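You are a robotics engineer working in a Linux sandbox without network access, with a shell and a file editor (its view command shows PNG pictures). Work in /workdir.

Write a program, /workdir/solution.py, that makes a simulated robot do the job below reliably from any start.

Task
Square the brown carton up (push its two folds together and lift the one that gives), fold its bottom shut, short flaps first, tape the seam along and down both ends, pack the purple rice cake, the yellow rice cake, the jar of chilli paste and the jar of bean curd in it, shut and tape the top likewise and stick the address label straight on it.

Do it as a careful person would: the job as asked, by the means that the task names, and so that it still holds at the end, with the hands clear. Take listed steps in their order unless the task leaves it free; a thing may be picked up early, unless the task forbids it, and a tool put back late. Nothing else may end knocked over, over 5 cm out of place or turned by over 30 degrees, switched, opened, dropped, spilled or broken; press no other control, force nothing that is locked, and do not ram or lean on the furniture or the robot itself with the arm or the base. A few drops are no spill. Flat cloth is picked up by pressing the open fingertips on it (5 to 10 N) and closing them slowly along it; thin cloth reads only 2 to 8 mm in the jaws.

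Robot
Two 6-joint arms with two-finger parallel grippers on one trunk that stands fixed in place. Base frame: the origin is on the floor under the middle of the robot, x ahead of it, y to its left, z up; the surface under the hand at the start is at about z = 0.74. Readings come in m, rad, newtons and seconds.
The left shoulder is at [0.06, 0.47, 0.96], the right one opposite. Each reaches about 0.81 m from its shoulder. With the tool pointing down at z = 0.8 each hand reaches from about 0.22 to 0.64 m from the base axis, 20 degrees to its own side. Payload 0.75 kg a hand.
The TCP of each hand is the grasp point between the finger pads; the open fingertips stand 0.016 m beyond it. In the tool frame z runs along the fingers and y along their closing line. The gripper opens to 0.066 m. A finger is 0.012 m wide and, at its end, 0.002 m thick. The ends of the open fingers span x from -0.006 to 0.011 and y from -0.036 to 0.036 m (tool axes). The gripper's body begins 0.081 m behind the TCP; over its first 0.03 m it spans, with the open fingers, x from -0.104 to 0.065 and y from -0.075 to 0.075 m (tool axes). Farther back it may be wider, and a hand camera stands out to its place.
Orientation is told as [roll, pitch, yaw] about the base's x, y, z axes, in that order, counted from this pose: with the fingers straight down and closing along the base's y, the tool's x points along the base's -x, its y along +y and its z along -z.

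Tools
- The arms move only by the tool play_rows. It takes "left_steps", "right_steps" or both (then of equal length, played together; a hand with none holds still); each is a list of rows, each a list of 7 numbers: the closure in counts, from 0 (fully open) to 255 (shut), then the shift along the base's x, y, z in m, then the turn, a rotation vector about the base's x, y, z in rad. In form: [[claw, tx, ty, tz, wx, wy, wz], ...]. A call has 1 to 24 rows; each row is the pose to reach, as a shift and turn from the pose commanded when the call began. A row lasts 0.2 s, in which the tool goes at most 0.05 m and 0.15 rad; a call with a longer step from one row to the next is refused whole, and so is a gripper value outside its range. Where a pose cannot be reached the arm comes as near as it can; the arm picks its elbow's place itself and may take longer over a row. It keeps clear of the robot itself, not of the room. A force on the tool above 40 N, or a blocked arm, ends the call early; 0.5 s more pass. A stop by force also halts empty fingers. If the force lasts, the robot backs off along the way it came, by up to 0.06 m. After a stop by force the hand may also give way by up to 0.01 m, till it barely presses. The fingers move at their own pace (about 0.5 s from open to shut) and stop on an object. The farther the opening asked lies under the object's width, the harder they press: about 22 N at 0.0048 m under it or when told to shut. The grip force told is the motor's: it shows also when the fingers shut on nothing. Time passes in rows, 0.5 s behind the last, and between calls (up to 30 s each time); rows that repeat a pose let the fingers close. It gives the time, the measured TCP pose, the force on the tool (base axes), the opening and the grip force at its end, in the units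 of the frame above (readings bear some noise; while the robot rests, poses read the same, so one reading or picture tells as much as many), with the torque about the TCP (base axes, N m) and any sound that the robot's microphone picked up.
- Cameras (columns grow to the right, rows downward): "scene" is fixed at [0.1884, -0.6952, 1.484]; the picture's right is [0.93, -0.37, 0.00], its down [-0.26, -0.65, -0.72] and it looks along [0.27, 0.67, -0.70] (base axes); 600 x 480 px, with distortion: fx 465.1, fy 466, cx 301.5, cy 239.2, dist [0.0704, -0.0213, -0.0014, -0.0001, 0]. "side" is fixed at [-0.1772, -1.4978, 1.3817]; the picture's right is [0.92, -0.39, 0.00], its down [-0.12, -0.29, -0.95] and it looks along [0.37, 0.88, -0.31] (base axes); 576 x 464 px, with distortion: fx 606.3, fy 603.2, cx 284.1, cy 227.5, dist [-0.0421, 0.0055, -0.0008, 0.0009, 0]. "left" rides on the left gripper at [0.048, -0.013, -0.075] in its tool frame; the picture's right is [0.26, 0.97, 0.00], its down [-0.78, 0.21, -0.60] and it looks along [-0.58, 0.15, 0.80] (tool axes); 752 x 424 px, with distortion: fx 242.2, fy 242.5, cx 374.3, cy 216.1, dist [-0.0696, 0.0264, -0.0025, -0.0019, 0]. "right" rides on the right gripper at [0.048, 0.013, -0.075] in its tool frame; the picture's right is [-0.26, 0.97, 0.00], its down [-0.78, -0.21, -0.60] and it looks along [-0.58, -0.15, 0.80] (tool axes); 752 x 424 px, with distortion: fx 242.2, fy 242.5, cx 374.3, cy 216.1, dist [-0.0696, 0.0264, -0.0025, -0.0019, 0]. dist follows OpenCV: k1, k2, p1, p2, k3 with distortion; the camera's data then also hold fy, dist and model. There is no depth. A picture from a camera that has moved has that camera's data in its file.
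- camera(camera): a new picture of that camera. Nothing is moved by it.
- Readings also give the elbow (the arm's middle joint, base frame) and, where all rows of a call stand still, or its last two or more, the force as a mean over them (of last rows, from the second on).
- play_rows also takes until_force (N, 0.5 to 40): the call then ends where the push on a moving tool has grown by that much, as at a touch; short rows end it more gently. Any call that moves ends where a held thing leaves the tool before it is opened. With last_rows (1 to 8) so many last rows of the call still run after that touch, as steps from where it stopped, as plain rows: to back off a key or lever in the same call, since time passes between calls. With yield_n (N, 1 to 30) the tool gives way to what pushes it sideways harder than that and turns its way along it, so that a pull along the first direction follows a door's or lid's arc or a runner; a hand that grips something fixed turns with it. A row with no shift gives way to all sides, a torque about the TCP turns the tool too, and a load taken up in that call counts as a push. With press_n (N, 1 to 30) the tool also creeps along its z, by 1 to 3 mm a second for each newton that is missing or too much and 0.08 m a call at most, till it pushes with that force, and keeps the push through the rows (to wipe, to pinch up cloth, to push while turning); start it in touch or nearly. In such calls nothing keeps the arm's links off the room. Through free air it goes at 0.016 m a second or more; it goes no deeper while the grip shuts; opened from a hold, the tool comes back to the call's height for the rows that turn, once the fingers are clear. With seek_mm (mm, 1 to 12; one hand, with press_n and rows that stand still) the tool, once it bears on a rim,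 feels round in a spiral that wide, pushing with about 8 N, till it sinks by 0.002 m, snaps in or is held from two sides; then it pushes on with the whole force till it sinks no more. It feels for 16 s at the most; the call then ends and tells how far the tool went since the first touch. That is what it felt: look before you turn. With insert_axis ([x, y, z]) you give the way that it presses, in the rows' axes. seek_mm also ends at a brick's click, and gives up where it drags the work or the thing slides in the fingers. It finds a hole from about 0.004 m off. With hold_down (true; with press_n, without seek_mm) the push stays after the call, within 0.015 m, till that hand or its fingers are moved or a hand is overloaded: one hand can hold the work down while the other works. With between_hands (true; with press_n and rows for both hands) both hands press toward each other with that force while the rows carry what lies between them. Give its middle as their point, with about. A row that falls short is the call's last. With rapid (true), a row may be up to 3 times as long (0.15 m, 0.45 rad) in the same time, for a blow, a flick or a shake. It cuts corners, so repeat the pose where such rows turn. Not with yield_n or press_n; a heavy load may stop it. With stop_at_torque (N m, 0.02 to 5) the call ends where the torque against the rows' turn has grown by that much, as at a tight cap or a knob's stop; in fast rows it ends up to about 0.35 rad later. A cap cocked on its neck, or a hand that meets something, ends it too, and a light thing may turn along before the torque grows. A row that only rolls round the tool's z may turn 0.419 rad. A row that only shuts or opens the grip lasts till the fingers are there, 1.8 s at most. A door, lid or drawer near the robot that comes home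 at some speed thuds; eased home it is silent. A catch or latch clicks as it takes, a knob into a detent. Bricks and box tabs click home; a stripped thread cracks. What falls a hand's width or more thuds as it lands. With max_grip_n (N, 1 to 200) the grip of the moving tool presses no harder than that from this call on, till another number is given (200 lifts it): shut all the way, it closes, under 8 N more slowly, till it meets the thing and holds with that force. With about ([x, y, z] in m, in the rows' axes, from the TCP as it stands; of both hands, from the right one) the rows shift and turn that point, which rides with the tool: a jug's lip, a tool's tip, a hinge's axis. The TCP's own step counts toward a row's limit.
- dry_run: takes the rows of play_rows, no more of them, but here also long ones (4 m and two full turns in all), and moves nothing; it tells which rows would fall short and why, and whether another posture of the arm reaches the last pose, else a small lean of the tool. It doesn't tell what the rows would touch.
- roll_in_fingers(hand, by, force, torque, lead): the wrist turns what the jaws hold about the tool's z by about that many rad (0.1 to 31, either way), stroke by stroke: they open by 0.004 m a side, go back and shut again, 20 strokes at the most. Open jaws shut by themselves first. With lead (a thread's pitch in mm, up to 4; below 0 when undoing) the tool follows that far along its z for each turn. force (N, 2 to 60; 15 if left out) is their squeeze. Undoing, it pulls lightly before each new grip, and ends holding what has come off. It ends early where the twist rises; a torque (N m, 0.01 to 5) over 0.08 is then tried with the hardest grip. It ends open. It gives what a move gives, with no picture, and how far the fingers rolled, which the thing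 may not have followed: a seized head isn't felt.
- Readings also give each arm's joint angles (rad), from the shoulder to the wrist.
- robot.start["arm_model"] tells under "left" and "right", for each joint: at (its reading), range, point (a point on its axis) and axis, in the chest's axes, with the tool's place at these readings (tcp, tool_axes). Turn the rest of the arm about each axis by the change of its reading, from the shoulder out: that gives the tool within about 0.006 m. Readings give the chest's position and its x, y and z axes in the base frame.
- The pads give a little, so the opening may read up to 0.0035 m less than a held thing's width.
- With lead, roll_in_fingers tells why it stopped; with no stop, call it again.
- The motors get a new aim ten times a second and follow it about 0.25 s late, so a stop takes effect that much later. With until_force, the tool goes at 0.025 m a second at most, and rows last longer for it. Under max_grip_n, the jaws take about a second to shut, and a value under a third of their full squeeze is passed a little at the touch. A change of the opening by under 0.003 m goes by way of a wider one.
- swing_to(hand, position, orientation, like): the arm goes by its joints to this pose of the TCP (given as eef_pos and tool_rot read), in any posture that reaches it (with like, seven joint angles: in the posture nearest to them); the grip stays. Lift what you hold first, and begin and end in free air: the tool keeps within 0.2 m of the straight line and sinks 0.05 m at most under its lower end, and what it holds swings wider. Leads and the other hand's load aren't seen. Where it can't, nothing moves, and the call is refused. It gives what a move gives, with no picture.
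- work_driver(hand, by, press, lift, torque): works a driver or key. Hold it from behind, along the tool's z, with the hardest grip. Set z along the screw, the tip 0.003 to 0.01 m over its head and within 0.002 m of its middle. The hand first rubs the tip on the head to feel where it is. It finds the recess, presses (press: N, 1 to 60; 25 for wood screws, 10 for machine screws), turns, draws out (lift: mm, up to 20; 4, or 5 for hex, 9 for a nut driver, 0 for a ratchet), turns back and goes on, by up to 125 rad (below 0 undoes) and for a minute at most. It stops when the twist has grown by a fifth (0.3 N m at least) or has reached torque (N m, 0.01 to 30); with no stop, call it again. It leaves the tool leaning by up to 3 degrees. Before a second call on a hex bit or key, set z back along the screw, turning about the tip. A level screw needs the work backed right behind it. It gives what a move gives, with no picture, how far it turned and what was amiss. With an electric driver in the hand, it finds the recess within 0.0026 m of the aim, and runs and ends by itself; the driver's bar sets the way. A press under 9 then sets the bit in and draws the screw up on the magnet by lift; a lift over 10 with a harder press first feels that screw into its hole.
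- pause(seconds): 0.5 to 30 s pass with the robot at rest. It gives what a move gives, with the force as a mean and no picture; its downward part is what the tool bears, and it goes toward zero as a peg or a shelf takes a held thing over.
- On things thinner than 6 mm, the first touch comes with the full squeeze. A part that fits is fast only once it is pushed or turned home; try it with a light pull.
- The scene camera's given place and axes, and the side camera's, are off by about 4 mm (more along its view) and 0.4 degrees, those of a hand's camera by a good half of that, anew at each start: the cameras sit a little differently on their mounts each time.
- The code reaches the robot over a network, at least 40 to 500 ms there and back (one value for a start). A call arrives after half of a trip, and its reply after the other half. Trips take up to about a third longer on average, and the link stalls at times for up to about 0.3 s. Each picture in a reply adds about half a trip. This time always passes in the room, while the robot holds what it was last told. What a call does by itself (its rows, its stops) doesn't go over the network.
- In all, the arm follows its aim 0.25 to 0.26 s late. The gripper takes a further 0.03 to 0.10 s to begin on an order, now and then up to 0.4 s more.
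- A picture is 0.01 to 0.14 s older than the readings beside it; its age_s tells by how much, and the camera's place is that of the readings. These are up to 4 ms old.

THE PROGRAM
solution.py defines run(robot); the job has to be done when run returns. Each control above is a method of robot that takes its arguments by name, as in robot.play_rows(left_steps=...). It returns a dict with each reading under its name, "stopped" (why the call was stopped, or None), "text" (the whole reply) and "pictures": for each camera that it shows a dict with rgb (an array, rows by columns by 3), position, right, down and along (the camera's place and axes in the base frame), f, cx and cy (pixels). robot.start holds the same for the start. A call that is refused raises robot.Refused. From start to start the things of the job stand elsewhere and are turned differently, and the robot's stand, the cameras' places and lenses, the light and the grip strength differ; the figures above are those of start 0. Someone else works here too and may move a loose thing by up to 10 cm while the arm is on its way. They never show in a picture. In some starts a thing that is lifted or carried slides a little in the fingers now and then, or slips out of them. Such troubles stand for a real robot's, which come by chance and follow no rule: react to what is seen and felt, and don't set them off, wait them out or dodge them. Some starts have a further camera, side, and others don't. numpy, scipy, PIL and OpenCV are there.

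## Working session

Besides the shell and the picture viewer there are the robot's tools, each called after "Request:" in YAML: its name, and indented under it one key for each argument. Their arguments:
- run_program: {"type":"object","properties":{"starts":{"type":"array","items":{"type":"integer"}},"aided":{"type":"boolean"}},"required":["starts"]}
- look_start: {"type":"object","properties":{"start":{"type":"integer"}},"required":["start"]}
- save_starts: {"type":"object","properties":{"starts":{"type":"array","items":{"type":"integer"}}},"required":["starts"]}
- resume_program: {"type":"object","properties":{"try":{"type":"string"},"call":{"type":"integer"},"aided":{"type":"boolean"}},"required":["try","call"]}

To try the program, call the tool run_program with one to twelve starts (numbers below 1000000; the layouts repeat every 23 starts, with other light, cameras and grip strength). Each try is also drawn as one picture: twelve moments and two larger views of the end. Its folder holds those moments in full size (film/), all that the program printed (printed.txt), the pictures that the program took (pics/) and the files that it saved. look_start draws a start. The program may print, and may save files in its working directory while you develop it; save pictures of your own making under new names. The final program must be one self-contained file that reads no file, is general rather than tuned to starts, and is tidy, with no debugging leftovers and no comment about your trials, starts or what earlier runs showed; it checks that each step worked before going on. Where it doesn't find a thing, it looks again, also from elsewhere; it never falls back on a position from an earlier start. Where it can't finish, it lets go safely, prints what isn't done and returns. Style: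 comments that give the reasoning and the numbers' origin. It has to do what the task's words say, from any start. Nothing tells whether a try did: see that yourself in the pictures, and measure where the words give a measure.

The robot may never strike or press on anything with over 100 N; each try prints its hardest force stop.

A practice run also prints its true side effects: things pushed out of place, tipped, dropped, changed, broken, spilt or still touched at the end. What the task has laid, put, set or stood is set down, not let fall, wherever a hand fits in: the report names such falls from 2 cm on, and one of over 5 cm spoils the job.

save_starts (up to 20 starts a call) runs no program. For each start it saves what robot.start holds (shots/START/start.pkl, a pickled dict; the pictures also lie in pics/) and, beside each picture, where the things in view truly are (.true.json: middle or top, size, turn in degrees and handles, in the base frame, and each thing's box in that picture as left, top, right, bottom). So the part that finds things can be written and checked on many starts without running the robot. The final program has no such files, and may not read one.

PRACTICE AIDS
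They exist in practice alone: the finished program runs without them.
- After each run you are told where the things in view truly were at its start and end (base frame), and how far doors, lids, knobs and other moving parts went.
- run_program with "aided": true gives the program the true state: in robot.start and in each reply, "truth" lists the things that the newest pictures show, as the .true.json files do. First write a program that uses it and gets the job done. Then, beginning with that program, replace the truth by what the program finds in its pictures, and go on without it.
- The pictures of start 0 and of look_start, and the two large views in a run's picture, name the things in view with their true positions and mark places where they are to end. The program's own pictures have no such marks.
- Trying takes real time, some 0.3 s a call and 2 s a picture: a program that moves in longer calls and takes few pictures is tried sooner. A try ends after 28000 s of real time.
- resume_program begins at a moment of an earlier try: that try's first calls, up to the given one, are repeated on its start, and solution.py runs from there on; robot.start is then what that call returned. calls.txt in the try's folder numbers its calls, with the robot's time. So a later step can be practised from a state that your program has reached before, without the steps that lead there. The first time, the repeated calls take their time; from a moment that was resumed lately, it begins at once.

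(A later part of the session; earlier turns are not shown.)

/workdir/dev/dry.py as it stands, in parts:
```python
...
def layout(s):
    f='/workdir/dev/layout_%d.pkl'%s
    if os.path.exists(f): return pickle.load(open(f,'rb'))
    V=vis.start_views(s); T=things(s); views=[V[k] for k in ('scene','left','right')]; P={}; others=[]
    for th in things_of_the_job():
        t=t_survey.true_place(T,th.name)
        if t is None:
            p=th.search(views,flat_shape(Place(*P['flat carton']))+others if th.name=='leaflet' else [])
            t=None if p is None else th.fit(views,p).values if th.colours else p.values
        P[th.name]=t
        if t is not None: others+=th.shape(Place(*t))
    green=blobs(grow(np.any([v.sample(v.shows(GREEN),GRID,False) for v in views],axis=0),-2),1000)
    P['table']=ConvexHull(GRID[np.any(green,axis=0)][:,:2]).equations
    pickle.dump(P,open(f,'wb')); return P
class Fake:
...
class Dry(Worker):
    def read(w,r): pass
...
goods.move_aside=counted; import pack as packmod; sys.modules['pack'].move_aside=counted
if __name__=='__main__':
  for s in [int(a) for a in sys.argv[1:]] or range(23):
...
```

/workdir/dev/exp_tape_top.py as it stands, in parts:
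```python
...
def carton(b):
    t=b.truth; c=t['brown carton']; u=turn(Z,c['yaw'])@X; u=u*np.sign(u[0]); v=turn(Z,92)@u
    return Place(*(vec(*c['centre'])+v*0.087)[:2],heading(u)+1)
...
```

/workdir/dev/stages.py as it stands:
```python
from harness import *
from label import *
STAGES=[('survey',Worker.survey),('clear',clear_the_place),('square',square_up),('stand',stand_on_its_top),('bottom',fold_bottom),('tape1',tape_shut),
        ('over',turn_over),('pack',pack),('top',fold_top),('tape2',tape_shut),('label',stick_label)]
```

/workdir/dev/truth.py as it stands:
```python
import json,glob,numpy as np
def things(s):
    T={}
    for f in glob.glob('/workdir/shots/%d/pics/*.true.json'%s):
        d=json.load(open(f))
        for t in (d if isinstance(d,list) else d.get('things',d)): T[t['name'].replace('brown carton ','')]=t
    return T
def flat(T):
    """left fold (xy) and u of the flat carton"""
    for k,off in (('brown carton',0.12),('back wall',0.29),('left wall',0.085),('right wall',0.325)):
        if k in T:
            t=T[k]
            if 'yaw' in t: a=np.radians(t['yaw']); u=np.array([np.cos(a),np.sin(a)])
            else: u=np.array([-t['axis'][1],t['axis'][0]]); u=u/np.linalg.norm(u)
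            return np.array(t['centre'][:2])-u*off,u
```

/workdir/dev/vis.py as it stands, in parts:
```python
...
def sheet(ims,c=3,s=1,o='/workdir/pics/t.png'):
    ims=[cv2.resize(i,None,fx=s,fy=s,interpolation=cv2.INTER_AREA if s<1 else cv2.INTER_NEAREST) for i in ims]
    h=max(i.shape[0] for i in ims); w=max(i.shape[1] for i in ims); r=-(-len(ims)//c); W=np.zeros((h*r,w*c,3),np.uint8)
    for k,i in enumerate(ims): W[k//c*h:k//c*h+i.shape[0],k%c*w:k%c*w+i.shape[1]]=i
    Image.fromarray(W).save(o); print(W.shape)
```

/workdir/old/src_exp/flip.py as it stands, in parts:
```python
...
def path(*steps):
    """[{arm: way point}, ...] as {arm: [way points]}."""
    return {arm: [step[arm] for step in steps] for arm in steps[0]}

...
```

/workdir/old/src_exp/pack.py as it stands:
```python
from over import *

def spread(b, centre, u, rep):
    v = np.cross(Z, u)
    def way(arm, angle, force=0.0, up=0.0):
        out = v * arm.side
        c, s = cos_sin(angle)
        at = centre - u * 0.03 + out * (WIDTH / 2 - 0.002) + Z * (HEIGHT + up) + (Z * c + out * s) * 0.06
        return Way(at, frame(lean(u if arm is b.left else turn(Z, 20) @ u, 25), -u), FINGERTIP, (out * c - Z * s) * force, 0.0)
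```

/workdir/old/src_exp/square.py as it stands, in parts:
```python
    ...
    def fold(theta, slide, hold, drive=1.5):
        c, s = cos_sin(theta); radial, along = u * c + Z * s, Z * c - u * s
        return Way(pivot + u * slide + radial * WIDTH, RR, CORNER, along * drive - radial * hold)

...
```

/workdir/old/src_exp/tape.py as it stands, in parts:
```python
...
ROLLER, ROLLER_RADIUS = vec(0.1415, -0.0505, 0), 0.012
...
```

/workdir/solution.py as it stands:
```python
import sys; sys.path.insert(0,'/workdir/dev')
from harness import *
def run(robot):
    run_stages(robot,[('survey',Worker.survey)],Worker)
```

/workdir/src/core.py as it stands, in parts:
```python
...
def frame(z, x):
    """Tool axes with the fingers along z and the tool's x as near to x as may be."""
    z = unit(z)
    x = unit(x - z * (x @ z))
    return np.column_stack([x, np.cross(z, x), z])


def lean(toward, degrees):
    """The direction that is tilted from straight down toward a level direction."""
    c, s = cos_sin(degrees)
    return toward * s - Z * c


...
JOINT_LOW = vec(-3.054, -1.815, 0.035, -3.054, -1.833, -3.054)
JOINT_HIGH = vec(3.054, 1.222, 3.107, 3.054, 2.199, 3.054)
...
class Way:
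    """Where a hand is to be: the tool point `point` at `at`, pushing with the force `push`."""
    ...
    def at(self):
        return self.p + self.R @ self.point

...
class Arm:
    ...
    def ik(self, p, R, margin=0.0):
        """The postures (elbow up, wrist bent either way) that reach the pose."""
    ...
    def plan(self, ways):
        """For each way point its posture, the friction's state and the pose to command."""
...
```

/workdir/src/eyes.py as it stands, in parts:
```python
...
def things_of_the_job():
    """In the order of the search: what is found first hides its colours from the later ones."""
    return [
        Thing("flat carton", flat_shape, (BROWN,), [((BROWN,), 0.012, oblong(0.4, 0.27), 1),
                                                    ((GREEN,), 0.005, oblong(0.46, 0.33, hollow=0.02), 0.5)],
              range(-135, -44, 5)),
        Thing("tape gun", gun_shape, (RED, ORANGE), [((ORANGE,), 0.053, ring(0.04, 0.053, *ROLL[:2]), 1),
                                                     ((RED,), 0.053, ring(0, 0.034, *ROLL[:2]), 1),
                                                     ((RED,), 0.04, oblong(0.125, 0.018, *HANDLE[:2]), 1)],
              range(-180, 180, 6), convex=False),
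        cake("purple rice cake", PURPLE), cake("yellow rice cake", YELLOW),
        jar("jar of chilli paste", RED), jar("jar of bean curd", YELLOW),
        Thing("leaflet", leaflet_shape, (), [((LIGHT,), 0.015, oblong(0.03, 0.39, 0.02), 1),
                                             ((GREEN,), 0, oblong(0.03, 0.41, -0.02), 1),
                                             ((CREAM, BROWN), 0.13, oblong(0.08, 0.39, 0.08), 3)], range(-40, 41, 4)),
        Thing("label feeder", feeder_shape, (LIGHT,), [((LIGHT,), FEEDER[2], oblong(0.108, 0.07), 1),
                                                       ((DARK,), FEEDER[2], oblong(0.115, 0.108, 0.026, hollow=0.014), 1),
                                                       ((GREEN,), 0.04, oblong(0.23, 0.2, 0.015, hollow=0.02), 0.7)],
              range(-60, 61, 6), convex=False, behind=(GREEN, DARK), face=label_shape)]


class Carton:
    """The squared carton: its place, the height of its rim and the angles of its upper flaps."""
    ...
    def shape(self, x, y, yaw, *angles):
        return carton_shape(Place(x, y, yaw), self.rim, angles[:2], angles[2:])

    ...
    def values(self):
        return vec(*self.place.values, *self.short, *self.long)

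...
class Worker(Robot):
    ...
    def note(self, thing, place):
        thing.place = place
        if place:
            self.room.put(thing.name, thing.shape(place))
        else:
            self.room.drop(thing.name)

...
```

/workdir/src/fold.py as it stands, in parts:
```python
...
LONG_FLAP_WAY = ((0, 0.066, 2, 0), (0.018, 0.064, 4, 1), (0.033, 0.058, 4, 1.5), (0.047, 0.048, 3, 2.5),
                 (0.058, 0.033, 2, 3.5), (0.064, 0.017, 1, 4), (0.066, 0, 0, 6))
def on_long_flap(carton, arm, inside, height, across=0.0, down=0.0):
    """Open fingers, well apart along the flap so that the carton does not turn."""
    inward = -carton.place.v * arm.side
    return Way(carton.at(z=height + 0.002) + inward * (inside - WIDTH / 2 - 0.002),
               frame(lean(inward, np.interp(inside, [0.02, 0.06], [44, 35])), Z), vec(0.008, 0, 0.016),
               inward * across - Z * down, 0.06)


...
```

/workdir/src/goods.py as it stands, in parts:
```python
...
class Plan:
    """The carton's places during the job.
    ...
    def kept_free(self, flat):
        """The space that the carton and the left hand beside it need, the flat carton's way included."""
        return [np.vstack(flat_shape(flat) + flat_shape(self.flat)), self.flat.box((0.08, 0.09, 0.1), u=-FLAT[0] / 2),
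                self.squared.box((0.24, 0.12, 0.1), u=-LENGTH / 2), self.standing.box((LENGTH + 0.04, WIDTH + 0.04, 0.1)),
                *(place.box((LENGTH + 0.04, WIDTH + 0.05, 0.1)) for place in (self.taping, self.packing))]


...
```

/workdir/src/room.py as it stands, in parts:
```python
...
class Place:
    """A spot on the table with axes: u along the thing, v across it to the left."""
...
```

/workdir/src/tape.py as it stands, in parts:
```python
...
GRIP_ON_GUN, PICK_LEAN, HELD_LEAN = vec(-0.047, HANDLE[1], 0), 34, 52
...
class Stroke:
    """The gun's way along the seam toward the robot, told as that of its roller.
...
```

```bash
cd /workdir; cat > /tmp/t.py <<'E'
import sys; sys.path[:0]=['/workdir/dev','/workdir/src']
from dry import *
from fold import *
w=Dry(Fake(16)); 
for pl in (Place(0.4,-0.08,-30),Place(0.4,-0.025,-32),Place(0.38,-0.095,-42)):
  for rim in (UPSIDE_DOWN,UPRIGHT):
    c=Carton(pl,rim)
    for arm in w.arms:
        print(pl.values,rim,arm.name)
        for st in ((-0.058,0.085),(-0.032,0.085),(-0.022,0.062),*[x[:2] for x in LONG_FLAP_WAY[::2]]):
            way=on_long_flap(c,arm,*st); print('   ',st,[np.degrees(q).round().astype(int) for q in arm.ik(way.p,way.R)])
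E
python3 /tmp/t.py | head -70; grep -n "def fold_long" -A32 runs/041*/solution.py old/src_exp/fold.py | head -80
```

```text
[  0.4   -0.08 -30.  ] 0.197 left
    (-0.058, 0.085) []
    (-0.032, 0.085) []
    (-0.022, 0.062) [array([ 34,  54,  24,  44,  96, 101]), array([  34,   54,   24, -136,  -96,  -79])]
    (0, 0.066) [array([ 36,  57,  17,  44,  97, 106]), array([  36,   57,   17, -136,  -97,  -74])]
    (0.033, 0.058) []
    (0.058, 0.033) []
    (0.066, 0) []
[  0.4   -0.08 -30.  ] 0.197 right
    (-0.058, 0.085) [array([ 34, -22, 129,  31,  36, 135]), array([  34,  -22,  129, -149,  -36,  -45])]
    (-0.032, 0.085) [array([ 37, -17, 125,  29,  34, 138]), array([  37,  -17,  125, -151,  -34,  -42])]
    (-0.022, 0.062) [array([ 38, -14, 126,  32,  30, 135]), array([  38,  -14,  126, -148,  -30,  -45])]
    (0, 0.066) [array([ 39, -10, 122,  30,  29, 138]), array([  39,  -10,  122, -150,  -29,  -42])]
    (0.033, 0.058) [array([ 42,  -3, 115,  23,  31, 146]), array([  42,   -3,  115, -157,  -31,  -34])]
    (0.058, 0.033) [array([ 44,   4, 107,  16,  35, 153]), array([  44,    4,  107, -164,  -35,  -27])]
    (0.066, 0) [array([ 44,   8, 109,  18,  30, 152]), array([  44,    8,  109, -162,  -30,  -28])]
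[  0.4   -0.08 -30.  ] 0.1145 left
    (-0.058, 0.085) [array([31, 51, 42, 44, 88, 89]), array([  31,   51,   42, -136,  -88,  -91])]
    (-0.032, 0.085) [array([33, 51, 41, 44, 86, 91]), array([  33,   51,   41, -136,  -86,  -89])]
    (-0.022, 0.062) [array([34, 52, 44, 44, 83, 89]), array([  34,   52,   44, -136,  -83,  -91])]
    (0, 0.066) [array([36, 52, 42, 44, 82, 91]), array([  36,   52,   42, -136,  -82,  -89])]
    (0.033, 0.058) [array([40, 55, 38, 41, 81, 96]), array([  40,   55,   38, -139,  -81,  -84])]
    (0.058, 0.033) [array([ 44,  59,  32,  35,  81, 101]), array([  44,   59,   32, -145,  -81,  -79])]
    (0.066, 0) [array([ 45,  61,  34,  35,  77, 100]), array([  45,   61,   34, -145,  -77,  -80])]
[  0.4   -0.08 -30.  ] 0.1145 right
    (-0.058, 0.085) [array([ 34, -14, 139,  54,  22, 109]), array([  34,  -14,  139, -126,  -22,  -71])]
    (-0.032, 0.085) [array([ 37,  -9, 135,  52,  20, 113]), array([  37,   -9,  135, -128,  -20,  -67])]
    (-0.022, 0.062) [array([ 38,  -5, 135,  64,  17, 100]), array([  38,   -5,  135, -116,  -17,  -80])]
    (0, 0.066) [array([ 39,  -2, 131,  59,  17, 107]), array([  39,   -2,  131, -121,  -17,  -73])]
    (0.033, 0.058) [array([ 42,   5, 123,  43,  17, 125]), array([  42,    5,  123, -137,  -17,  -55])]
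    (0.058, 0.033) [array([ 44,  12, 115,  27,  21, 142]), array([  44,   12,  115, -153,  -21,  -38])]
    (0.066, 0) [array([ 44,  17, 114,  32,  17, 136]), array([  44,   17,  114, -148,  -17,  -44])]
[  0.4    -0.025 -32.   ] 0.197 left
    (-0.058, 0.085) [array([ 26,  46,  34,  45, 101,  92]), array([  26,   46,   34, -135, -101,  -88])]
    (-0.032, 0.085) [array([28, 45, 36, 45, 99, 93]), array([  28,   45,   36, -135,  -99,  -87])]
    (-0.022, 0.062) [array([29, 44, 43, 44, 94, 90]), array([  29,   44,   43, -136,  -94,  -90])]
    (0, 0.066) [array([32, 44, 42, 44, 93, 92]), array([  32,   44,   42, -136,  -93,  -88])]
    (0.033, 0.058) [array([36, 45, 41, 41, 91, 96]), array([  36,   45,   41, -139,  -91,  -84])]
    (0.058, 0.033) [array([40, 46, 41, 35, 88, 99]), array([  40,   46,   41, -145,  -88,  -81])]
    (0.066, 0) [array([41, 46, 46, 35, 83, 96]), array([  41,   46,   46, -145,  -83,  -84])]
[  0.4    -0.025 -32.   ] 0.197 right
    (-0.058, 0.085) [array([ 46, -16, 123,  16,  30, 157]), array([  46,  -16,  123, -164,  -30,  -23])]
    (-0.032, 0.085) [array([ 47, -11, 119,  15,  29, 159]), array([  47,  -11,  119, -165,  -29,  -21])]
    (-0.022, 0.062) [array([ 48,  -7, 120,  17,  25, 157]), array([  48,   -7,  120, -163,  -25,  -23])]
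    (0, 0.066) [array([ 49,  -4, 115,  15,  26, 159]), array([  49,   -4,  115, -165,  -26,  -21])]
    (0.033, 0.058) [array([ 50,   3, 106,  11,  30, 164]), array([  50,    3,  106, -169,  -30,  -16])]
    (0.058, 0.033) [array([ 50,  11,  98,   7,  36, 168]), array([  50,   11,   98, -173,  -36,  -12])]
    (0.066, 0) [array([ 51,  15,  99,   8,  31, 167]), array([  51,   15,   99, -172,  -31,  -13])]
[  0.4    -0.025 -32.   ] 0.1145 left
    (-0.058, 0.085) [array([26, 46, 51, 44, 89, 81]), array([  26,   46,   51, -136,  -89,  -99])]
    (-0.032, 0.085) [array([28, 45, 52, 44, 87, 82]), array([  28,   45,   52, -136,  -87,  -98])]
    (-0.022, 0.062) [array([29, 46, 55, 44, 84, 80]), array([  29,   46,   55, -136,  -84, -100])]
    (0, 0.066) [array([32, 46, 55, 44, 83, 82]), array([  32,   46,   55, -136,  -83,  -98])]
    (0.033, 0.058) [array([36, 46, 54, 42, 80, 86]), array([  36,   46,   54, -138,  -80,  -94])]
    (0.058, 0.033) [array([40, 48, 53, 36, 76, 90]), array([  40,   48,   53, -144,  -76,  -90])]
    (0.066, 0) [array([41, 50, 55, 36, 72, 89]), array([  41,   50,   55, -144,  -72,  -91])]
[  0.4    -0.025 -32.   ] 0.1145 right
    (-0.058, 0.085) [array([ 46,  -8, 133,  36,  14, 136]), array([  46,   -8,  133, -144,  -14,  -44])]
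    (-0.032, 0.085) [array([ 47,  -3, 128,  33,  14, 141]), array([  47,   -3,  128, -147,  -14,  -39])]
    (-0.022, 0.062) [array([ 48,   1, 128,  45,  10, 128]), array([  48,    1,  128, -135,  -10,  -52])]
    (0, 0.066) [array([ 49,   4, 123,  37,  11, 137]), array([  49,    4,  123, -143,  -11,  -43])]
    (0.033, 0.058) [array([ 50,  11, 114,  21,  15, 153]), array([  50,   11,  114, -159,  -15,  -27])]
    (0.058, 0.033) [array([ 50,  18, 105,  12,  22, 163]), array([  50,   18,  105, -168,  -22,  -17])]
    (0.066, 0) [array([ 51,  23, 105,  14,  18, 161]), array([  51,   23,  105, -166,  -18,  -19])]
[  0.38   -0.095 -42.   ] 0.197 left
    (-0.058, 0.085) []
    (-0.032, 0.085) []
    (-0.022, 0.062) []
    (0, 0.066) []
    (0.033, 0.058) []
old/src_exp/fold.py:15:def fold_long(b, top, u, rep):
old/src_exp/fold.py-16-    v = np.cross(Z, u)
old/src_exp/fold.py-17-    def way(arm, x, h, H=0, V=0, tilt=44):
old/src_exp/fold.py-18-        i = -v * arm.side
old/src_exp/fold.py-19-        return Way(top + i * (x - WIDTH / 2 - 0.002) + Z * (h + 0.002), frame(lean(i, tilt), Z), vec(0.008, 0, 0.016), i * H - Z * V, gap=0.06)
old/src_exp/fold.py-20-    b.go_by_joints({arm: way(arm, -0.025, 0.1, 0, 0, 50) for arm in b.arms})
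old/src_exp/fold.py-21-    b.go({arm: way(arm, -0.02, 0.065) for arm in b.arms}, within=0.002); rep('ready')
old/src_exp/fold.py-22-    for step in ((0, 0.065, 1, 0), (0.018, 0.063, 4, 1), (0.033, 0.057, 4, 1.5), (0.047, 0.047, 3, 2.5), (0.058, 0.033, 2, 3.5), (0.064, 0.017, 1, 4), (0.066, 0.0, 0, 6)):
old/src_exp/fold.py-23-        if not b.move({arm: way(arm, *step) for arm in b.arms}, step=0.01): return
old/src_exp/fold.py-24-        rep(step); b.state('   ')
old/src_exp/fold.py-25-        if np.linalg.norm(b.left.force) > 20: return
```

```bash
cd /workdir; python3 - <<'E'
p='/workdir/src/fold.py'; s=open(p).read()
s=s.replace("return Way(carton.at(z=height + 0.002) + inward * (inside - WIDTH / 2 - 0.002),","return Way(carton.at(-0.035, 0, height + 0.002) + inward * (inside - WIDTH / 2 - 0.002),")
open(p,'w').write(s)
E
time python3 dev/dry.py 2>&1 | cut -c1-420
```

```text
0 t=191 flat -0.13 pack -0.025 >pur FAILED tape1 Failed('the gun lies out of reach') ['tape:138', 'tape:31', 'tape:18'] | stand_on_its_top/l/slab -10 stand_on_its_top/r/slab -10
1 t=190 flat -0.09 pack -0.025 >chi FAILED tape1 Failed('the gun lies out of reach') ['tape:138', 'tape:31', 'tape:18'] | part_the_layers/r/gun -3 stand_on_its_top/l/slab -10 stand_on_its_top/r/slab -10
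2 t=147 flat -0.17 pack -0.095 FAILED bottom Failed('the left hand cannot reach [ 0.401 -0.048  0.999]') ['fold:96', 'fold:44', 'dry:38'] | part_the_layers/l/feeder -3 square_up/l/feeder -5 raise_the_walls/l/feeder -4 stand_on_its_top/l/slab -10 stand_on_its_top/r/slab -10
3 t=170 flat -0.10 pack -0.025 FAILED tape1 Failed('the gun lies out of reach') ['tape:138', 'tape:31', 'tape:18'] | stand_on_its_top/l/slab -10 stand_on_its_top/r/slab -10
4 t=193 flat -0.07 pack -0.025 FAILED tape1 Failed('the right hand cannot reach [ 0.598 -0.194  1.152]') ['tape:139', 'tape:103', 'motion:102'] | part_the_layers/r/gun -4 stand_on_its_top/l/slab -10 stand_on_its_top/r/slab -10
5 t=225 flat -0.13 pack -0.025 >pur >chi FAILED tape1 Failed('the right hand cannot reach [ 0.598 -0.194  1.152]') ['tape:139', 'tape:103', 'motion:102'] | stand_on_its_top/l/slab -10 stand_on_its_top/r/slab -10
6 t=36 flat -0.13 pack -0.025 >pur >yel FAILED square Failed('the left hand cannot reach [ 0.457 -0.05   0.826]') ['square:132', 'square:30', 'motion:102'] |
7 t=8 flat -0.13 pack -0.025 >pur FAILED clear Failed('there is no room to set the purple rice cake down') ['goods:152', 'dry:63', 'goods:141'] |
8 t=210 flat -0.13 pack -0.025 >pur FAILED tape1 Failed('the right hand cannot reach [ 0.598 -0.194  1.152]') ['tape:139', 'tape:103', 'motion:102'] | stand_on_its_top/l/slab -10 stand_on_its_top/r/slab -10
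9 t=209 flat -0.13 pack -0.025 >chi >pur FAILED tape1 Failed('the gun lies out of reach') ['tape:138', 'tape:31', 'tape:18'] | part_the_layers/r/gun 0 stand_on_its_top/l/slab -10 stand_on_its_top/r/slab -10
10 t=247 flat -0.13 pack -0.025 >pur >bea >chi FAILED tape1 Failed('the right hand cannot reach [ 0.598 -0.194  1.152]') ['tape:139', 'tape:103', 'motion:102'] | part_the_layers/r/gun 0 stand_on_its_top/l/slab -10 stand_on_its_top/r/slab -10
11 t=187 flat -0.07 pack -0.025 FAILED tape1 Failed('the right hand cannot reach [ 0.598 -0.194  1.152]') ['tape:139', 'tape:103', 'motion:102'] | stand_on_its_top/l/slab -10 stand_on_its_top/r/slab -10
12 t=8 flat -0.13 pack -0.025 >pur FAILED clear Failed('there is no room to set the purple rice cake down') ['goods:152', 'dry:63', 'goods:141'] |
13 t=226 flat -0.07 pack -0.025 >chi >bea FAILED tape1 Failed('the right hand cannot reach [ 0.598 -0.194  1.152]') ['tape:139', 'tape:103', 'motion:102'] | part_the_layers/r/gun -8 stand_on_its_top/l/slab -10 stand_on_its_top/r/slab -10
14 t=8 flat -0.14 pack -0.025 >pur FAILED clear Failed('there is no room to set the purple rice cake down') ['goods:152', 'dry:63', 'goods:141'] |
15 t=195 flat -0.12 pack -0.025 >pur FAILED tape1 Failed('the gun lies out of reach') ['tape:138', 'tape:31', 'tape:18'] | stand_on_its_top/l/slab -10 stand_on_its_top/r/slab -10
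16 t=169 flat -0.10 pack -0.025 FAILED tape1 Failed('the gun lies out of reach') ['tape:138', 'tape:31', 'tape:18'] | part_the_layers/r/gun -4 stand_on_its_top/l/slab -10 stand_on_its_top/r/slab -10
17 t=209 flat -0.07 pack -0.025 >bea >pur FAILED tape1 Failed('the gun lies out of reach') ['tape:138', 'tape:31', 'tape:18'] | part_the_layers/r/gun -1 stand_on_its_top/l/slab -10 stand_on_its_top/r/slab -10
18 t=205 flat -0.13 pack -0.025 >pur FAILED tape1 Failed('the right hand cannot reach [ 0.598 -0.194  1.152]') ['tape:139', 'tape:103', 'motion:102'] | stand_on_its_top/l/slab -10 stand_on_its_top/r/slab -10
19 t=187 flat -0.13 pack -0.025 >pur FAILED tape1 Failed('the gun lies out of reach') ['tape:138', 'tape:31', 'tape:18'] | part_the_layers/r/gun -2 stand_on_its_top/l/slab -10 stand_on_its_top/r/slab -10
20 t=212 flat -0.07 pack -0.025 >yel FAILED tape1 Failed('the right hand cannot reach [ 0.598 -0.194  1.152]') ['tape:139', 'tape:103', 'motion:102'] | stand_on_its_top/l/slab -10 stand_on_its_top/r/slab -10
21 t=208 flat -0.13 pack -0.025 >chi FAILED tape1 Failed('the right hand cannot reach [ 0.598 -0.194  1.152]') ['tape:139', 'tape:103', 'motion:102'] | part_the_layers/r/gun -1 stand_on_its_top/l/slab -10 stand_on_its_top/r/slab -10
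22 t=208 flat -0.13 pack -0.025 >pur FAILED tape1 Failed('the right hand cannot reach [ 0.598 -0.194  1.152]') ['tape:139', 'tape:103', 'motion:102'] | stand_on_its_top/l/slab -10 stand_on_its_top/r/slab -10
real	2m9.392s
user	2m13.618s
sys	0m1.057s
```

```bash
cd /workdir; cat runs/062*/solution.py | head -120; ls old/src_exp; cat old/src_exp/tape.py 2>/dev/null | head -80
```

```text
import sys; sys.path.insert(0,'/workdir/dev')
from dbg import *
from over import *
def carton(b):
    t=b.truth; c=t['brown carton']; u=turn(Z,c['yaw'])@X; u=u*np.sign(u[0]); v=turn(Z,92)@u
    return Place(*(vec(*c['centre'])+v*0.087)[:2],heading(u)+1)
def run(robot):
    b=Dev(robot); L,Rr=b.arms; room=b.room; P=b.extra['P']
    def rep(tag): b.look('side'); b.state(tag)
    room.put('feeder',[Place(0.541,0.285,0).box((0.12,0.11,0.075))]); room.put('gun',[Place(0.43,-0.42,10).box((0.31,0.125,0.058))])
    room.put('carton',carton_shape(P,UPRIGHT,(0,0),(-30,-30)))
    u,v=P.u,P.v; room.put('carton',carton_shape(P,UPRIGHT,(90,90),(50,50)))
    grip=take_gun(b,vec(0.438,-0.414,0.769),10); grip=gun_grip(52); room.drop('gun')
    top=P.at(z=UPRIGHT+0.001); d=-u
    def W(x,z,psi,Fd=0,Fz=0): return gun_way(grip,top+d*x+Z*z,d,psi,d*Fd-Z*Fz)
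    def hold(h,F): return Way(top+d*0.08+Z*(h+0.002),frame(lean(-d,42),-Z),vec(-0.006,0,0.016),-Z*F,gap=0.066)
    b.travel({L:hold(0.08,0),Rr:W(-0.18,-0.02,0).moved(-v*0.12)}); b.look('left'); b.go({L:hold(0.06,0)},within=0.002)
    b.move({L:[hold(0.03,5),hold(0.003,10)]},step=0.01); b.look('left')
    b.go({Rr:W(-0.17,0.03,-10)},within=0.002); b.look('left','right'); rep('near'); grip=true_gun(b,grip,top,d)
    b.go({Rr:W(-0.15,-0.05,-15)},within=0.002); b.look('left'); rep('near'); grip=true_gun(b,grip,top,d)
    b.move({Rr:[W(-0.138,-0.05,-15),W(-0.136,-0.05,-15,6)]},step=0.005,hold=1)
    b.move({Rr:[W(-0.136,0.0,-10,4),W(-0.133,0.015,0,3),W(-0.12,0.02,10,2,2),W(-0.11,0.013,15,2,8),W(-0.08,0.013,20,2,8)]},step=0.01); b.look('left'); rep('on top'); true_gun(b,grip,top,d)
    def side(h,F,x=-0.02): return Way(top+d*x+v*0.055+Z*(h+0.002),frame(lean(unit(-v-d*0.6),36),Z),vec(0.008,0,0.016),-Z*F,gap=0.066)
    room.put('carton',carton_shape(P,UPRIGHT)); b.go({L:[hold(0.03,0),hold(0.05,0).moved(v*0.15)]})
    b.move({Rr:[W(0.06,0.013,45,1,8)]},step=0.012)
    b.travel({L:side(0.05,0).moved(v*0.05)}); b.go({L:side(0.02,0)}); b.move({L:side(0,10)},step=0.01)
    b.move({Rr:[W(0.105,0.013,52,1,7)]},step=0.012); rep('edge'); grip=true_gun(b,grip,top,d)
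    b.mark('edge',P=P,grip=grip)
    b.move({Rr:[W(0.125,0.012,52,0,5),W(0.138,0.003,52,0,1),W(0.14,-0.02,52)]},step=0.006); rep('over'); true_gun(b,grip,top,d)
    b.touch({Rr:-d},0.03,lag=0.005); x=(Rr.goal.at-top)@d; print('wall',x); rep('touch'); true_gun(b,grip,top,d)
    b.move({Rr:[W(x,-0.02,52,-7,0)]},step=0.006); rep('push'); true_gun(b,grip,top,d)
    b.move({Rr:[W(x,-0.052,52,-7,1)]},step=0.006); rep('wall'); true_gun(b,grip,top,d)
    b.move({Rr:[W(x,-0.052,32,-7,0)]},step=0.01); rep('tilt'); true_gun(b,grip,top,d)
    b.move({Rr:[W(x+0.015,-0.05,30),W(x+0.025,0.05,30)]},step=0.01); rep('cut')
    b.go({Rr:W(0.1,0.1,25).moved(-v*0.25),L:L.goal.moved(Z*0.08,push=Z*0)})
    b.travel({L:Way(top+d*0.17+Z*0.07,frame(lean(u,5),-u))}); b.look('left')
    p,R=gun_grip(); G=turn(Z,10); at=vec(0.424,-0.427,0.769)+G@p
    above=Way(at+Z*0.09,G@R); q=Rr.posture(Way(at+Z*0.045,G@R))
    b.travel({Rr:Way(*Rr.fk(np.radians([-5,-12,115,80,50,-70]))[:2])})
    b.travel({Rr:Way(*Rr.fk(q+np.radians([0,-25,-20,0,15,0]))[:2])})
    b.travel({Rr:above}); b.move({Rr:Way(at,G@R)},step=0.01); Rr.load=(0,Z*0)
    b.grip(Rr,0.06); b.go({Rr:Way(at+Z*0.045,G@R)}); b.travel({Rr:Way(*Rr.fk(q+np.radians([0,-25,-20,0,15,0]))[:2])}); b.look('scene'); rep('done')
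    b.mark('sealed',P=carton(b))
__pycache__
core.py
flip.py
fold.py
over.py
pack.py
room.py
sight.py
square.py
tape.py
from fold import *

# The gun's frame: x from the handle to the roller, y toward the blade, z up as it lies; origin in the middle of its outline.
ROLLER, ROLLER_RADIUS = vec(0.1415, -0.0505, 0), 0.012

def gun_grip(tilt=34, along=-0.047):
    """The TCP and the tool's axes in the gun's frame."""
    return vec(along, -0.0175, 0), frame(lean(X, tilt), X)

def gun_way(grip, at, d, psi, push=(0, 0, 0)):
    c, s = cos_sin(psi)
    x, y = -(d * s + Z * c), Z * s - d * c
    G = np.column_stack([x, y, np.cross(x, y)])
    p, R = grip
    return Way(at, G @ R, R.T @ (ROLLER - p), push)

def take_gun(b, centre, yaw):
    right = b.right
    p, R = gun_grip()
    G = turn(Z, yaw)
    at = centre + G @ p
    for extra in (0, 2, -2, 4, -4, 6, -6, 8, -8, 10, -10):
        axes = turn(Z, extra) @ G @ R
        if all(any(q[4] > 0 for q in right.ik(at + Z * h, axes, 0.06)) for h in (0, 0.045)):
            break
    above = Way(at + Z * 0.045, axes, gap=0.06)
    q = right.posture(above)
    high = q + np.radians([0, -25, -20, 0, 15, 0])
    b.go_by_joints({right: Way(*right.fk(high)[:2], gap=0.06)})
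    b.go_by_joints({right: above})
    b.go({right: Way(at, axes)}, within=0.002)
    b.grip(right, 0.0, max_grip_n=200)
    right.load = (4.5, R.T @ (vec(0.035, -0.01, 0) - p))
    b.go({right: Way(at + Z * 0.045, axes)}, step=0.015)

    for q in (high, np.radians([-5, -12, 115, 80, 50, -70])):
        b.go_by_joints({right: Way(*right.fk(q)[:2])})
    return p, R
```

```bash
cd /workdir; cat > /tmp/t.py <<'E'
import sys; sys.path[:0]=['/workdir/dev','/workdir/src']
from dry import *
from tape import *
import core
w=Dry(Fake(16)); r=w.right
core.JOINT_LOW[[3,5]]=-4; core.JOINT_HIGH[[3,5]]=4
for s in range(23):
    P=layout(s); pl=Place(*P['tape gun'])
    out=[]
    for h in (0,0.1):
        axes = pl.axes @ frame(lean(X, PICK_LEAN), X)
        way=Way(pl.at(*GRIP_ON_GUN[:2], GUN_HEIGHT + h), axes)
        out+=[np.degrees(q).round().astype(int) for q in r.ik(way.p,way.R) if q[4]>0]
    print(s,pl.values.round(2),*out)
for pl,rim in ((Place(0.4,-0.08,-30),UPSIDE_DOWN),(Place(0.4,-0.025,-32),UPRIGHT),(Place(0.38,-0.095,-42),UPRIGHT)):
    st=Stroke(Carton(pl,rim)); wall, top = LENGTH / 2 + BOARD / 2 + ROLLER_RADIUS, ROLLER_RADIUS + 0.002
    print(pl.values)
    for a in ((-wall-0.03,0.035,-10),(-wall-0.025,0,-12),(-wall-0.018,-0.052,-15),(-wall,-0.052,-15),(-wall,top,0),(-0.113,top,15),(-0.07,top,22),(0.06,top,45),(0.1,top,52),(wall+0.012,-0.02,52),(wall,-0.052,52),(wall,-0.052,31),(wall+0.025,0.05,30)):
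        way=st.way(*a); print('  ',np.round(a,3),way.p.round(3),[np.degrees(q).round().astype(int) for q in r.ik(way.p,way.R)])
E
python3 /tmp/t.py
```

```text
0 [ 0.45 -0.47  8.18] [-10  20 144 148  19  15] [-10  -3 142  52  13 113]
1 [ 0.43 -0.43 11.16] [ -1  18 150 161  22   7] [ -1  -7 147  47   9 123]
2 [ 0.47 -0.49 -4.  ] [ -5  21 141 178  16   1] [ -5   0 139   5   7 175]
3 [ 0.47 -0.43  9.9 ] [ -2  21 141 156  16  13] [ -2   0 139  40  10 131]
4 [ 0.43 -0.41 26.19] [ -7  19 145 125  22  24] [ -7  -3 142  59  21  94]
5 [ 0.57 -0.5  24.21] [-16  33 113  71  23  75] [-16  19 111  45  31 105]
6 [ 0.52 -0.5   4.34] [-10  25 130 134  11  33] [-10   8 128  36  14 132]
7 [ 0.45 -0.51 28.14] [-26  23 134  88  27  43] [-26   4 133  54  34  82]
8 [ 0.47 -0.51 24.51] [-25  24 132  90  25  47] [-25   6 130  54  32  87]
9 [ 0.43 -0.47  4.87] [ -8  18 150 160  22   7] [ -8  -7 147  48  10 121]
10 [ 0.44 -0.48 20.57] [-20  21 142 113  23  31] [-20  -1 140  58  25  89]
11 [ 0.49 -0.35  1.43] [  19   24  134 -135   14  -29] [  19    5  132  -43   14 -123]
12 [ 0.47 -0.5  18.38] [-20  23 136 106  21  39] [-20   4 134  56  25  93]
13 [ 0.44 -0.4  23.77] [ -1  19 145 138  21  19] [ -1  -3 143  57  16 103]
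14 [ 0.52 -0.51  1.36] [-12  25 131 140  11  29] [-12   7 129  35  13 135]
15 [ 0.48 -0.44 -7.02] [   7   21  139 -151   16  -17] [   7    1  137  -43   11 -126]
16 [ 0.42 -0.43  9.95] [  0  17 151 165  23   5] [  0  -8 149  43   8 128]
17 [ 0.42 -0.39  4.95] [  12   18  150 -169   22   -4] [  12   -8  148  -34    7 -140]
18 [ 0.47 -0.5  31.8 ] [-25  25 130  81  28  49] [-25   8 128  52  36  82]
19 [ 0.43 -0.46  9.15] [ -9  18 149 152  22  11] [ -9  -7 147  55  12 111]
20 [ 0.51 -0.4  18.76] [  0  25 131 129  13  35] [  0   7 130  43  15 123]
21 [ 0.48 -0.48 31.16] [-19  25 129  85  26  50] [-19   8 127  53  33  87]
22 [ 0.44 -0.49 20.31] [-22  20 142 110  24  31] [-22  -1 140  58  26  87]
[  0.4   -0.08 -30.  ]
   [ -0.164   0.035 -10.   ] [ 0.598 -0.194  1.152] []
   [ -0.159   0.    -12.   ] [ 0.599 -0.195  1.115] []
   [ -0.152  -0.052 -15.   ] [ 0.601 -0.196  1.059] [array([ 16,  41,  36,  35,  83, -37]), array([  16,   41,   36, -145,  -83,  143])]
   [ -0.134  -0.052 -15.   ] [ 0.586 -0.187  1.059] [array([ 17,  37,  45,  35,  79, -38]), array([  17,   37,   45, -145,  -79,  142])]
   [-0.134  0.014  0.   ] [ 0.544 -0.163  1.14 ] [array([ 25,  25,  47,  21,  76, -34]), array([  25,   25,   47, -159,  -76,  146])]
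   [-0.113  0.014 15.   ] [ 0.483 -0.128  1.142] [array([ 38,  12,  68,   3,  60, -28]), array([  38,   12,   68, -177,  -60,  152])]
   [-0.07   0.014 22.   ] [ 0.426 -0.095  1.138] [array([ 50,   6,  77, -13,  55, -15]), array([ 50,   6,  77, 167, -55, 165])]
   [ 0.06   0.014 45.   ] [0.253 0.005 1.108] [array([ 85,  13,  81, -55,  69,  22]), array([  85,   13,   81,  125,  -69, -158])]
   [ 0.1    0.014 52.   ] [0.202 0.034 1.093] [array([ 93,  21,  75, -61,  77,  25]), array([  93,   21,   75,  119,  -77, -155])]
   [ 0.146 -0.02  52.   ] [0.163 0.057 1.059] [array([ 98,  27,  71, -62,  80,  30]), array([  98,   27,   71,  118,  -80, -150])]
   [ 0.134 -0.052 52.   ] [0.173 0.051 1.027] [array([ 97,  27,  78, -63,  76,  35]), array([  97,   27,   78,  117,  -76, -145])]
   [ 0.134 -0.052 31.   ] [0.225 0.021 1.064] [array([ 86,  14,  84, -46,  62,  29]), array([  86,   14,   84,  134,  -62, -151])]
   [ 0.159  0.05  30.   ] [0.206 0.032 1.167] [array([ 88,  17,  59, -40,  80,  16]), array([  88,   17,   59,  140,  -80, -164])]
[  0.4    -0.025 -32.   ]
   [ -0.164   0.035 -10.   ] [ 0.594 -0.146  1.069] [array([ 23,  42,  33,  29,  78, -31]), array([  23,   42,   33, -151,  -78,  149])]
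   [ -0.159   0.    -12.   ] [ 0.595 -0.147  1.032] [array([ 22,  40,  43,  31,  72, -35]), array([  22,   40,   43, -149,  -72,  145])]
   [ -0.152  -0.052 -15.   ] [ 0.597 -0.148  0.976] [array([ 21,  42,  52,  36,  66, -41]), array([  21,   42,   52, -144,  -66,  139])]
   [ -0.134  -0.052 -15.   ] [ 0.582 -0.139  0.976] [array([ 23,  39,  57,  36,  63, -41]), array([  23,   39,   57, -144,  -63,  139])]
   [-0.134  0.014  0.   ] [ 0.541 -0.113  1.057] [array([ 31,  26,  61,  19,  59, -32]), array([  31,   26,   61, -161,  -59,  148])]
   [-0.113  0.014 15.   ] [ 0.481 -0.076  1.059] [array([ 44,  18,  75,  -4,  47, -17]), array([ 44,  18,  75, 176, -47, 163])]
   [-0.07   0.014 22.   ] [ 0.425 -0.041  1.056] [array([ 55,  15,  81, -22,  45,  -1]), array([ 55,  15,  81, 158, -45, 179])]
   [ 0.06   0.014 45.   ] [0.256 0.065 1.025] [array([ 86,  29,  72, -58,  67,  30]), array([  86,   29,   72,  122,  -67, -150])]
   [ 0.1    0.014 52.   ] [0.206 0.096 1.011] [array([ 93,  38,  62, -62,  76,  30]), array([  93,   38,   62,  118,  -76, -150])]
   [ 0.146 -0.02  52.   ] [0.168 0.12  0.977] [array([ 96,  47,  53, -62,  80,  31]), array([  96,   47,   53,  118,  -80, -149])]
   [ 0.134 -0.052 52.   ] [0.178 0.114 0.945] [array([ 96,  47,  59, -63,  76,  36]), array([  96,   47,   59,  117,  -76, -144])]
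   [ 0.134 -0.052 31.   ] [0.228 0.082 0.981] [array([ 86,  30,  74, -49,  59,  37]), array([  86,   30,   74,  131,  -59, -143])]
   [ 0.159  0.05  30.   ] [0.21  0.094 1.084] [array([ 88,  30,  53, -42,  75,  23]), array([  88,   30,   53,  138,  -75, -157])]
[  0.38   -0.095 -42.   ]
   [ -0.164   0.035 -10.   ] [ 0.55  -0.248  1.069] [array([ 15,  17,  75,  31,  63, -38]), array([  15,   17,   75, -149,  -63,  142])]
   [ -0.159   0.    -12.   ] [ 0.551 -0.249  1.032] [array([ 14,  18,  80,  34,  59, -42]), array([  14,   18,   80, -146,  -59,  138])]
   [ -0.152  -0.052 -15.   ] [ 0.553 -0.251  0.976] [array([ 13,  22,  86,  40,  54, -49]), array([  13,   22,   86, -140,  -54,  131])]
   [ -0.134  -0.052 -15.   ] [ 0.539 -0.238  0.976] [array([ 15,  20,  89,  40,  52, -48]), array([  15,   20,   89, -140,  -52,  132])]
   [-0.134  0.014  0.   ] [ 0.504 -0.207  1.057] [array([ 25,   8,  88,  18,  49, -30]), array([  25,    8,   88, -162,  -49,  150])]
   [-0.113  0.014 15.   ] [ 0.451 -0.159  1.059] [array([ 41,   3,  96, -11,  42,  -6]), array([ 41,   3,  96, 169, -42, 174])]
   [-0.07   0.014 22.   ] [ 0.402 -0.115  1.056] [array([ 54,   3,  97, -31,  45,  14]), array([  54,    3,   97,  149,  -45, -166])]
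   [ 0.06   0.014 45.   ] [0.254 0.019 1.025] [array([ 87,  25,  78, -58,  75,  38]), array([  87,   25,   78,  122,  -75, -142])]
   [ 0.1    0.014 52.   ] [0.21  0.058 1.011] [array([ 93,  36,  65, -61,  84,  36]), array([  93,   36,   65,  119,  -84, -144])]
   [ 0.146 -0.02  52.   ] [0.176 0.088 0.977] [array([ 96,  46,  54, -61,  88,  36]), array([  96,   46,   54,  119,  -88, -144])]
   [ 0.134 -0.052 52.   ] [0.185 0.08  0.945] [array([ 95,  46,  61, -61,  84,  41]), array([  95,   46,   61,  119,  -84, -139])]
   [ 0.134 -0.052 31.   ] [0.229 0.041 0.981] [array([ 87,  26,  80, -50,  66,  47]), array([  87,   26,   80,  130,  -66, -133])]
   [ 0.159  0.05  30.   ] [0.213 0.055 1.084] [array([ 89,  27,  60, -45,  80,  33]), array([  89,   27,   60,  135,  -80, -147])]
```

```bash
cd /workdir; cat > dev/topview.py <<'E'
import sys; sys.path[:0]=['/workdir/dev','/workdir/src']
from dry import *
def draw_plan(w,title='',extra=()):
    S=420; im=np.full((int(0.8*S),int(1.4*S),3),255,np.uint8)
    px=lambda P: np.round(np.c_[(0.7-P[:,1])*S,(0.9-P[:,0])*S]).astype(np.int32)
    g=GRID.reshape(-1,3); inside=(g[:,:2]@w.table[:,:2].T+w.table[:,2]).max(axis=1)<0
    cv2.fillConvexPoly(im,cv2.convexHull(px(g[inside])),(200,235,200))
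    def poly(parts,col,t=1):
        for p in parts: cv2.polylines(im,[cv2.convexHull(px(p))],True,col,t)
    poly([SLAB],(90,90,90))
    cols={'flat carton':(160,110,50),'tape gun':(255,0,0),'purple rice cake':(160,0,200),'yellow rice cake':(200,170,0),'jar of chilli paste':(255,0,0),'jar of bean curd':(200,170,0),'leaflet':(0,0,0),'label feeder':(0,0,0)}
    for k,t in w.things.items():
        if t.place: poly(t.shape(t.place),cols[k],2)
    if w.plan: poly(w.plan.kept_free(w.flat.place or w.plan.flat),(0,0,255))
    poly(extra,(255,0,255))
    cv2.putText(im,title,(4,18),0,0.6,(0,0,0),2); return im
def make(s):
    P=layout(s); w=Dry(Fake(s)); w.worst={}; w.busy=[]; w.table=P['table']
    for k,t in w.things.items():
        if P[k] is not None: w.note(t,Place(*P[k]))
    w.plan=Plan(w); return w
if __name__=='__main__':
    vis.sheet([draw_plan(make(int(s)),s) for s in sys.argv[1:]],3,1)
E
python3 dev/topview.py 7 12 14 2 6 10 0 13 20
```

```text
(1008, 1764, 3)
```

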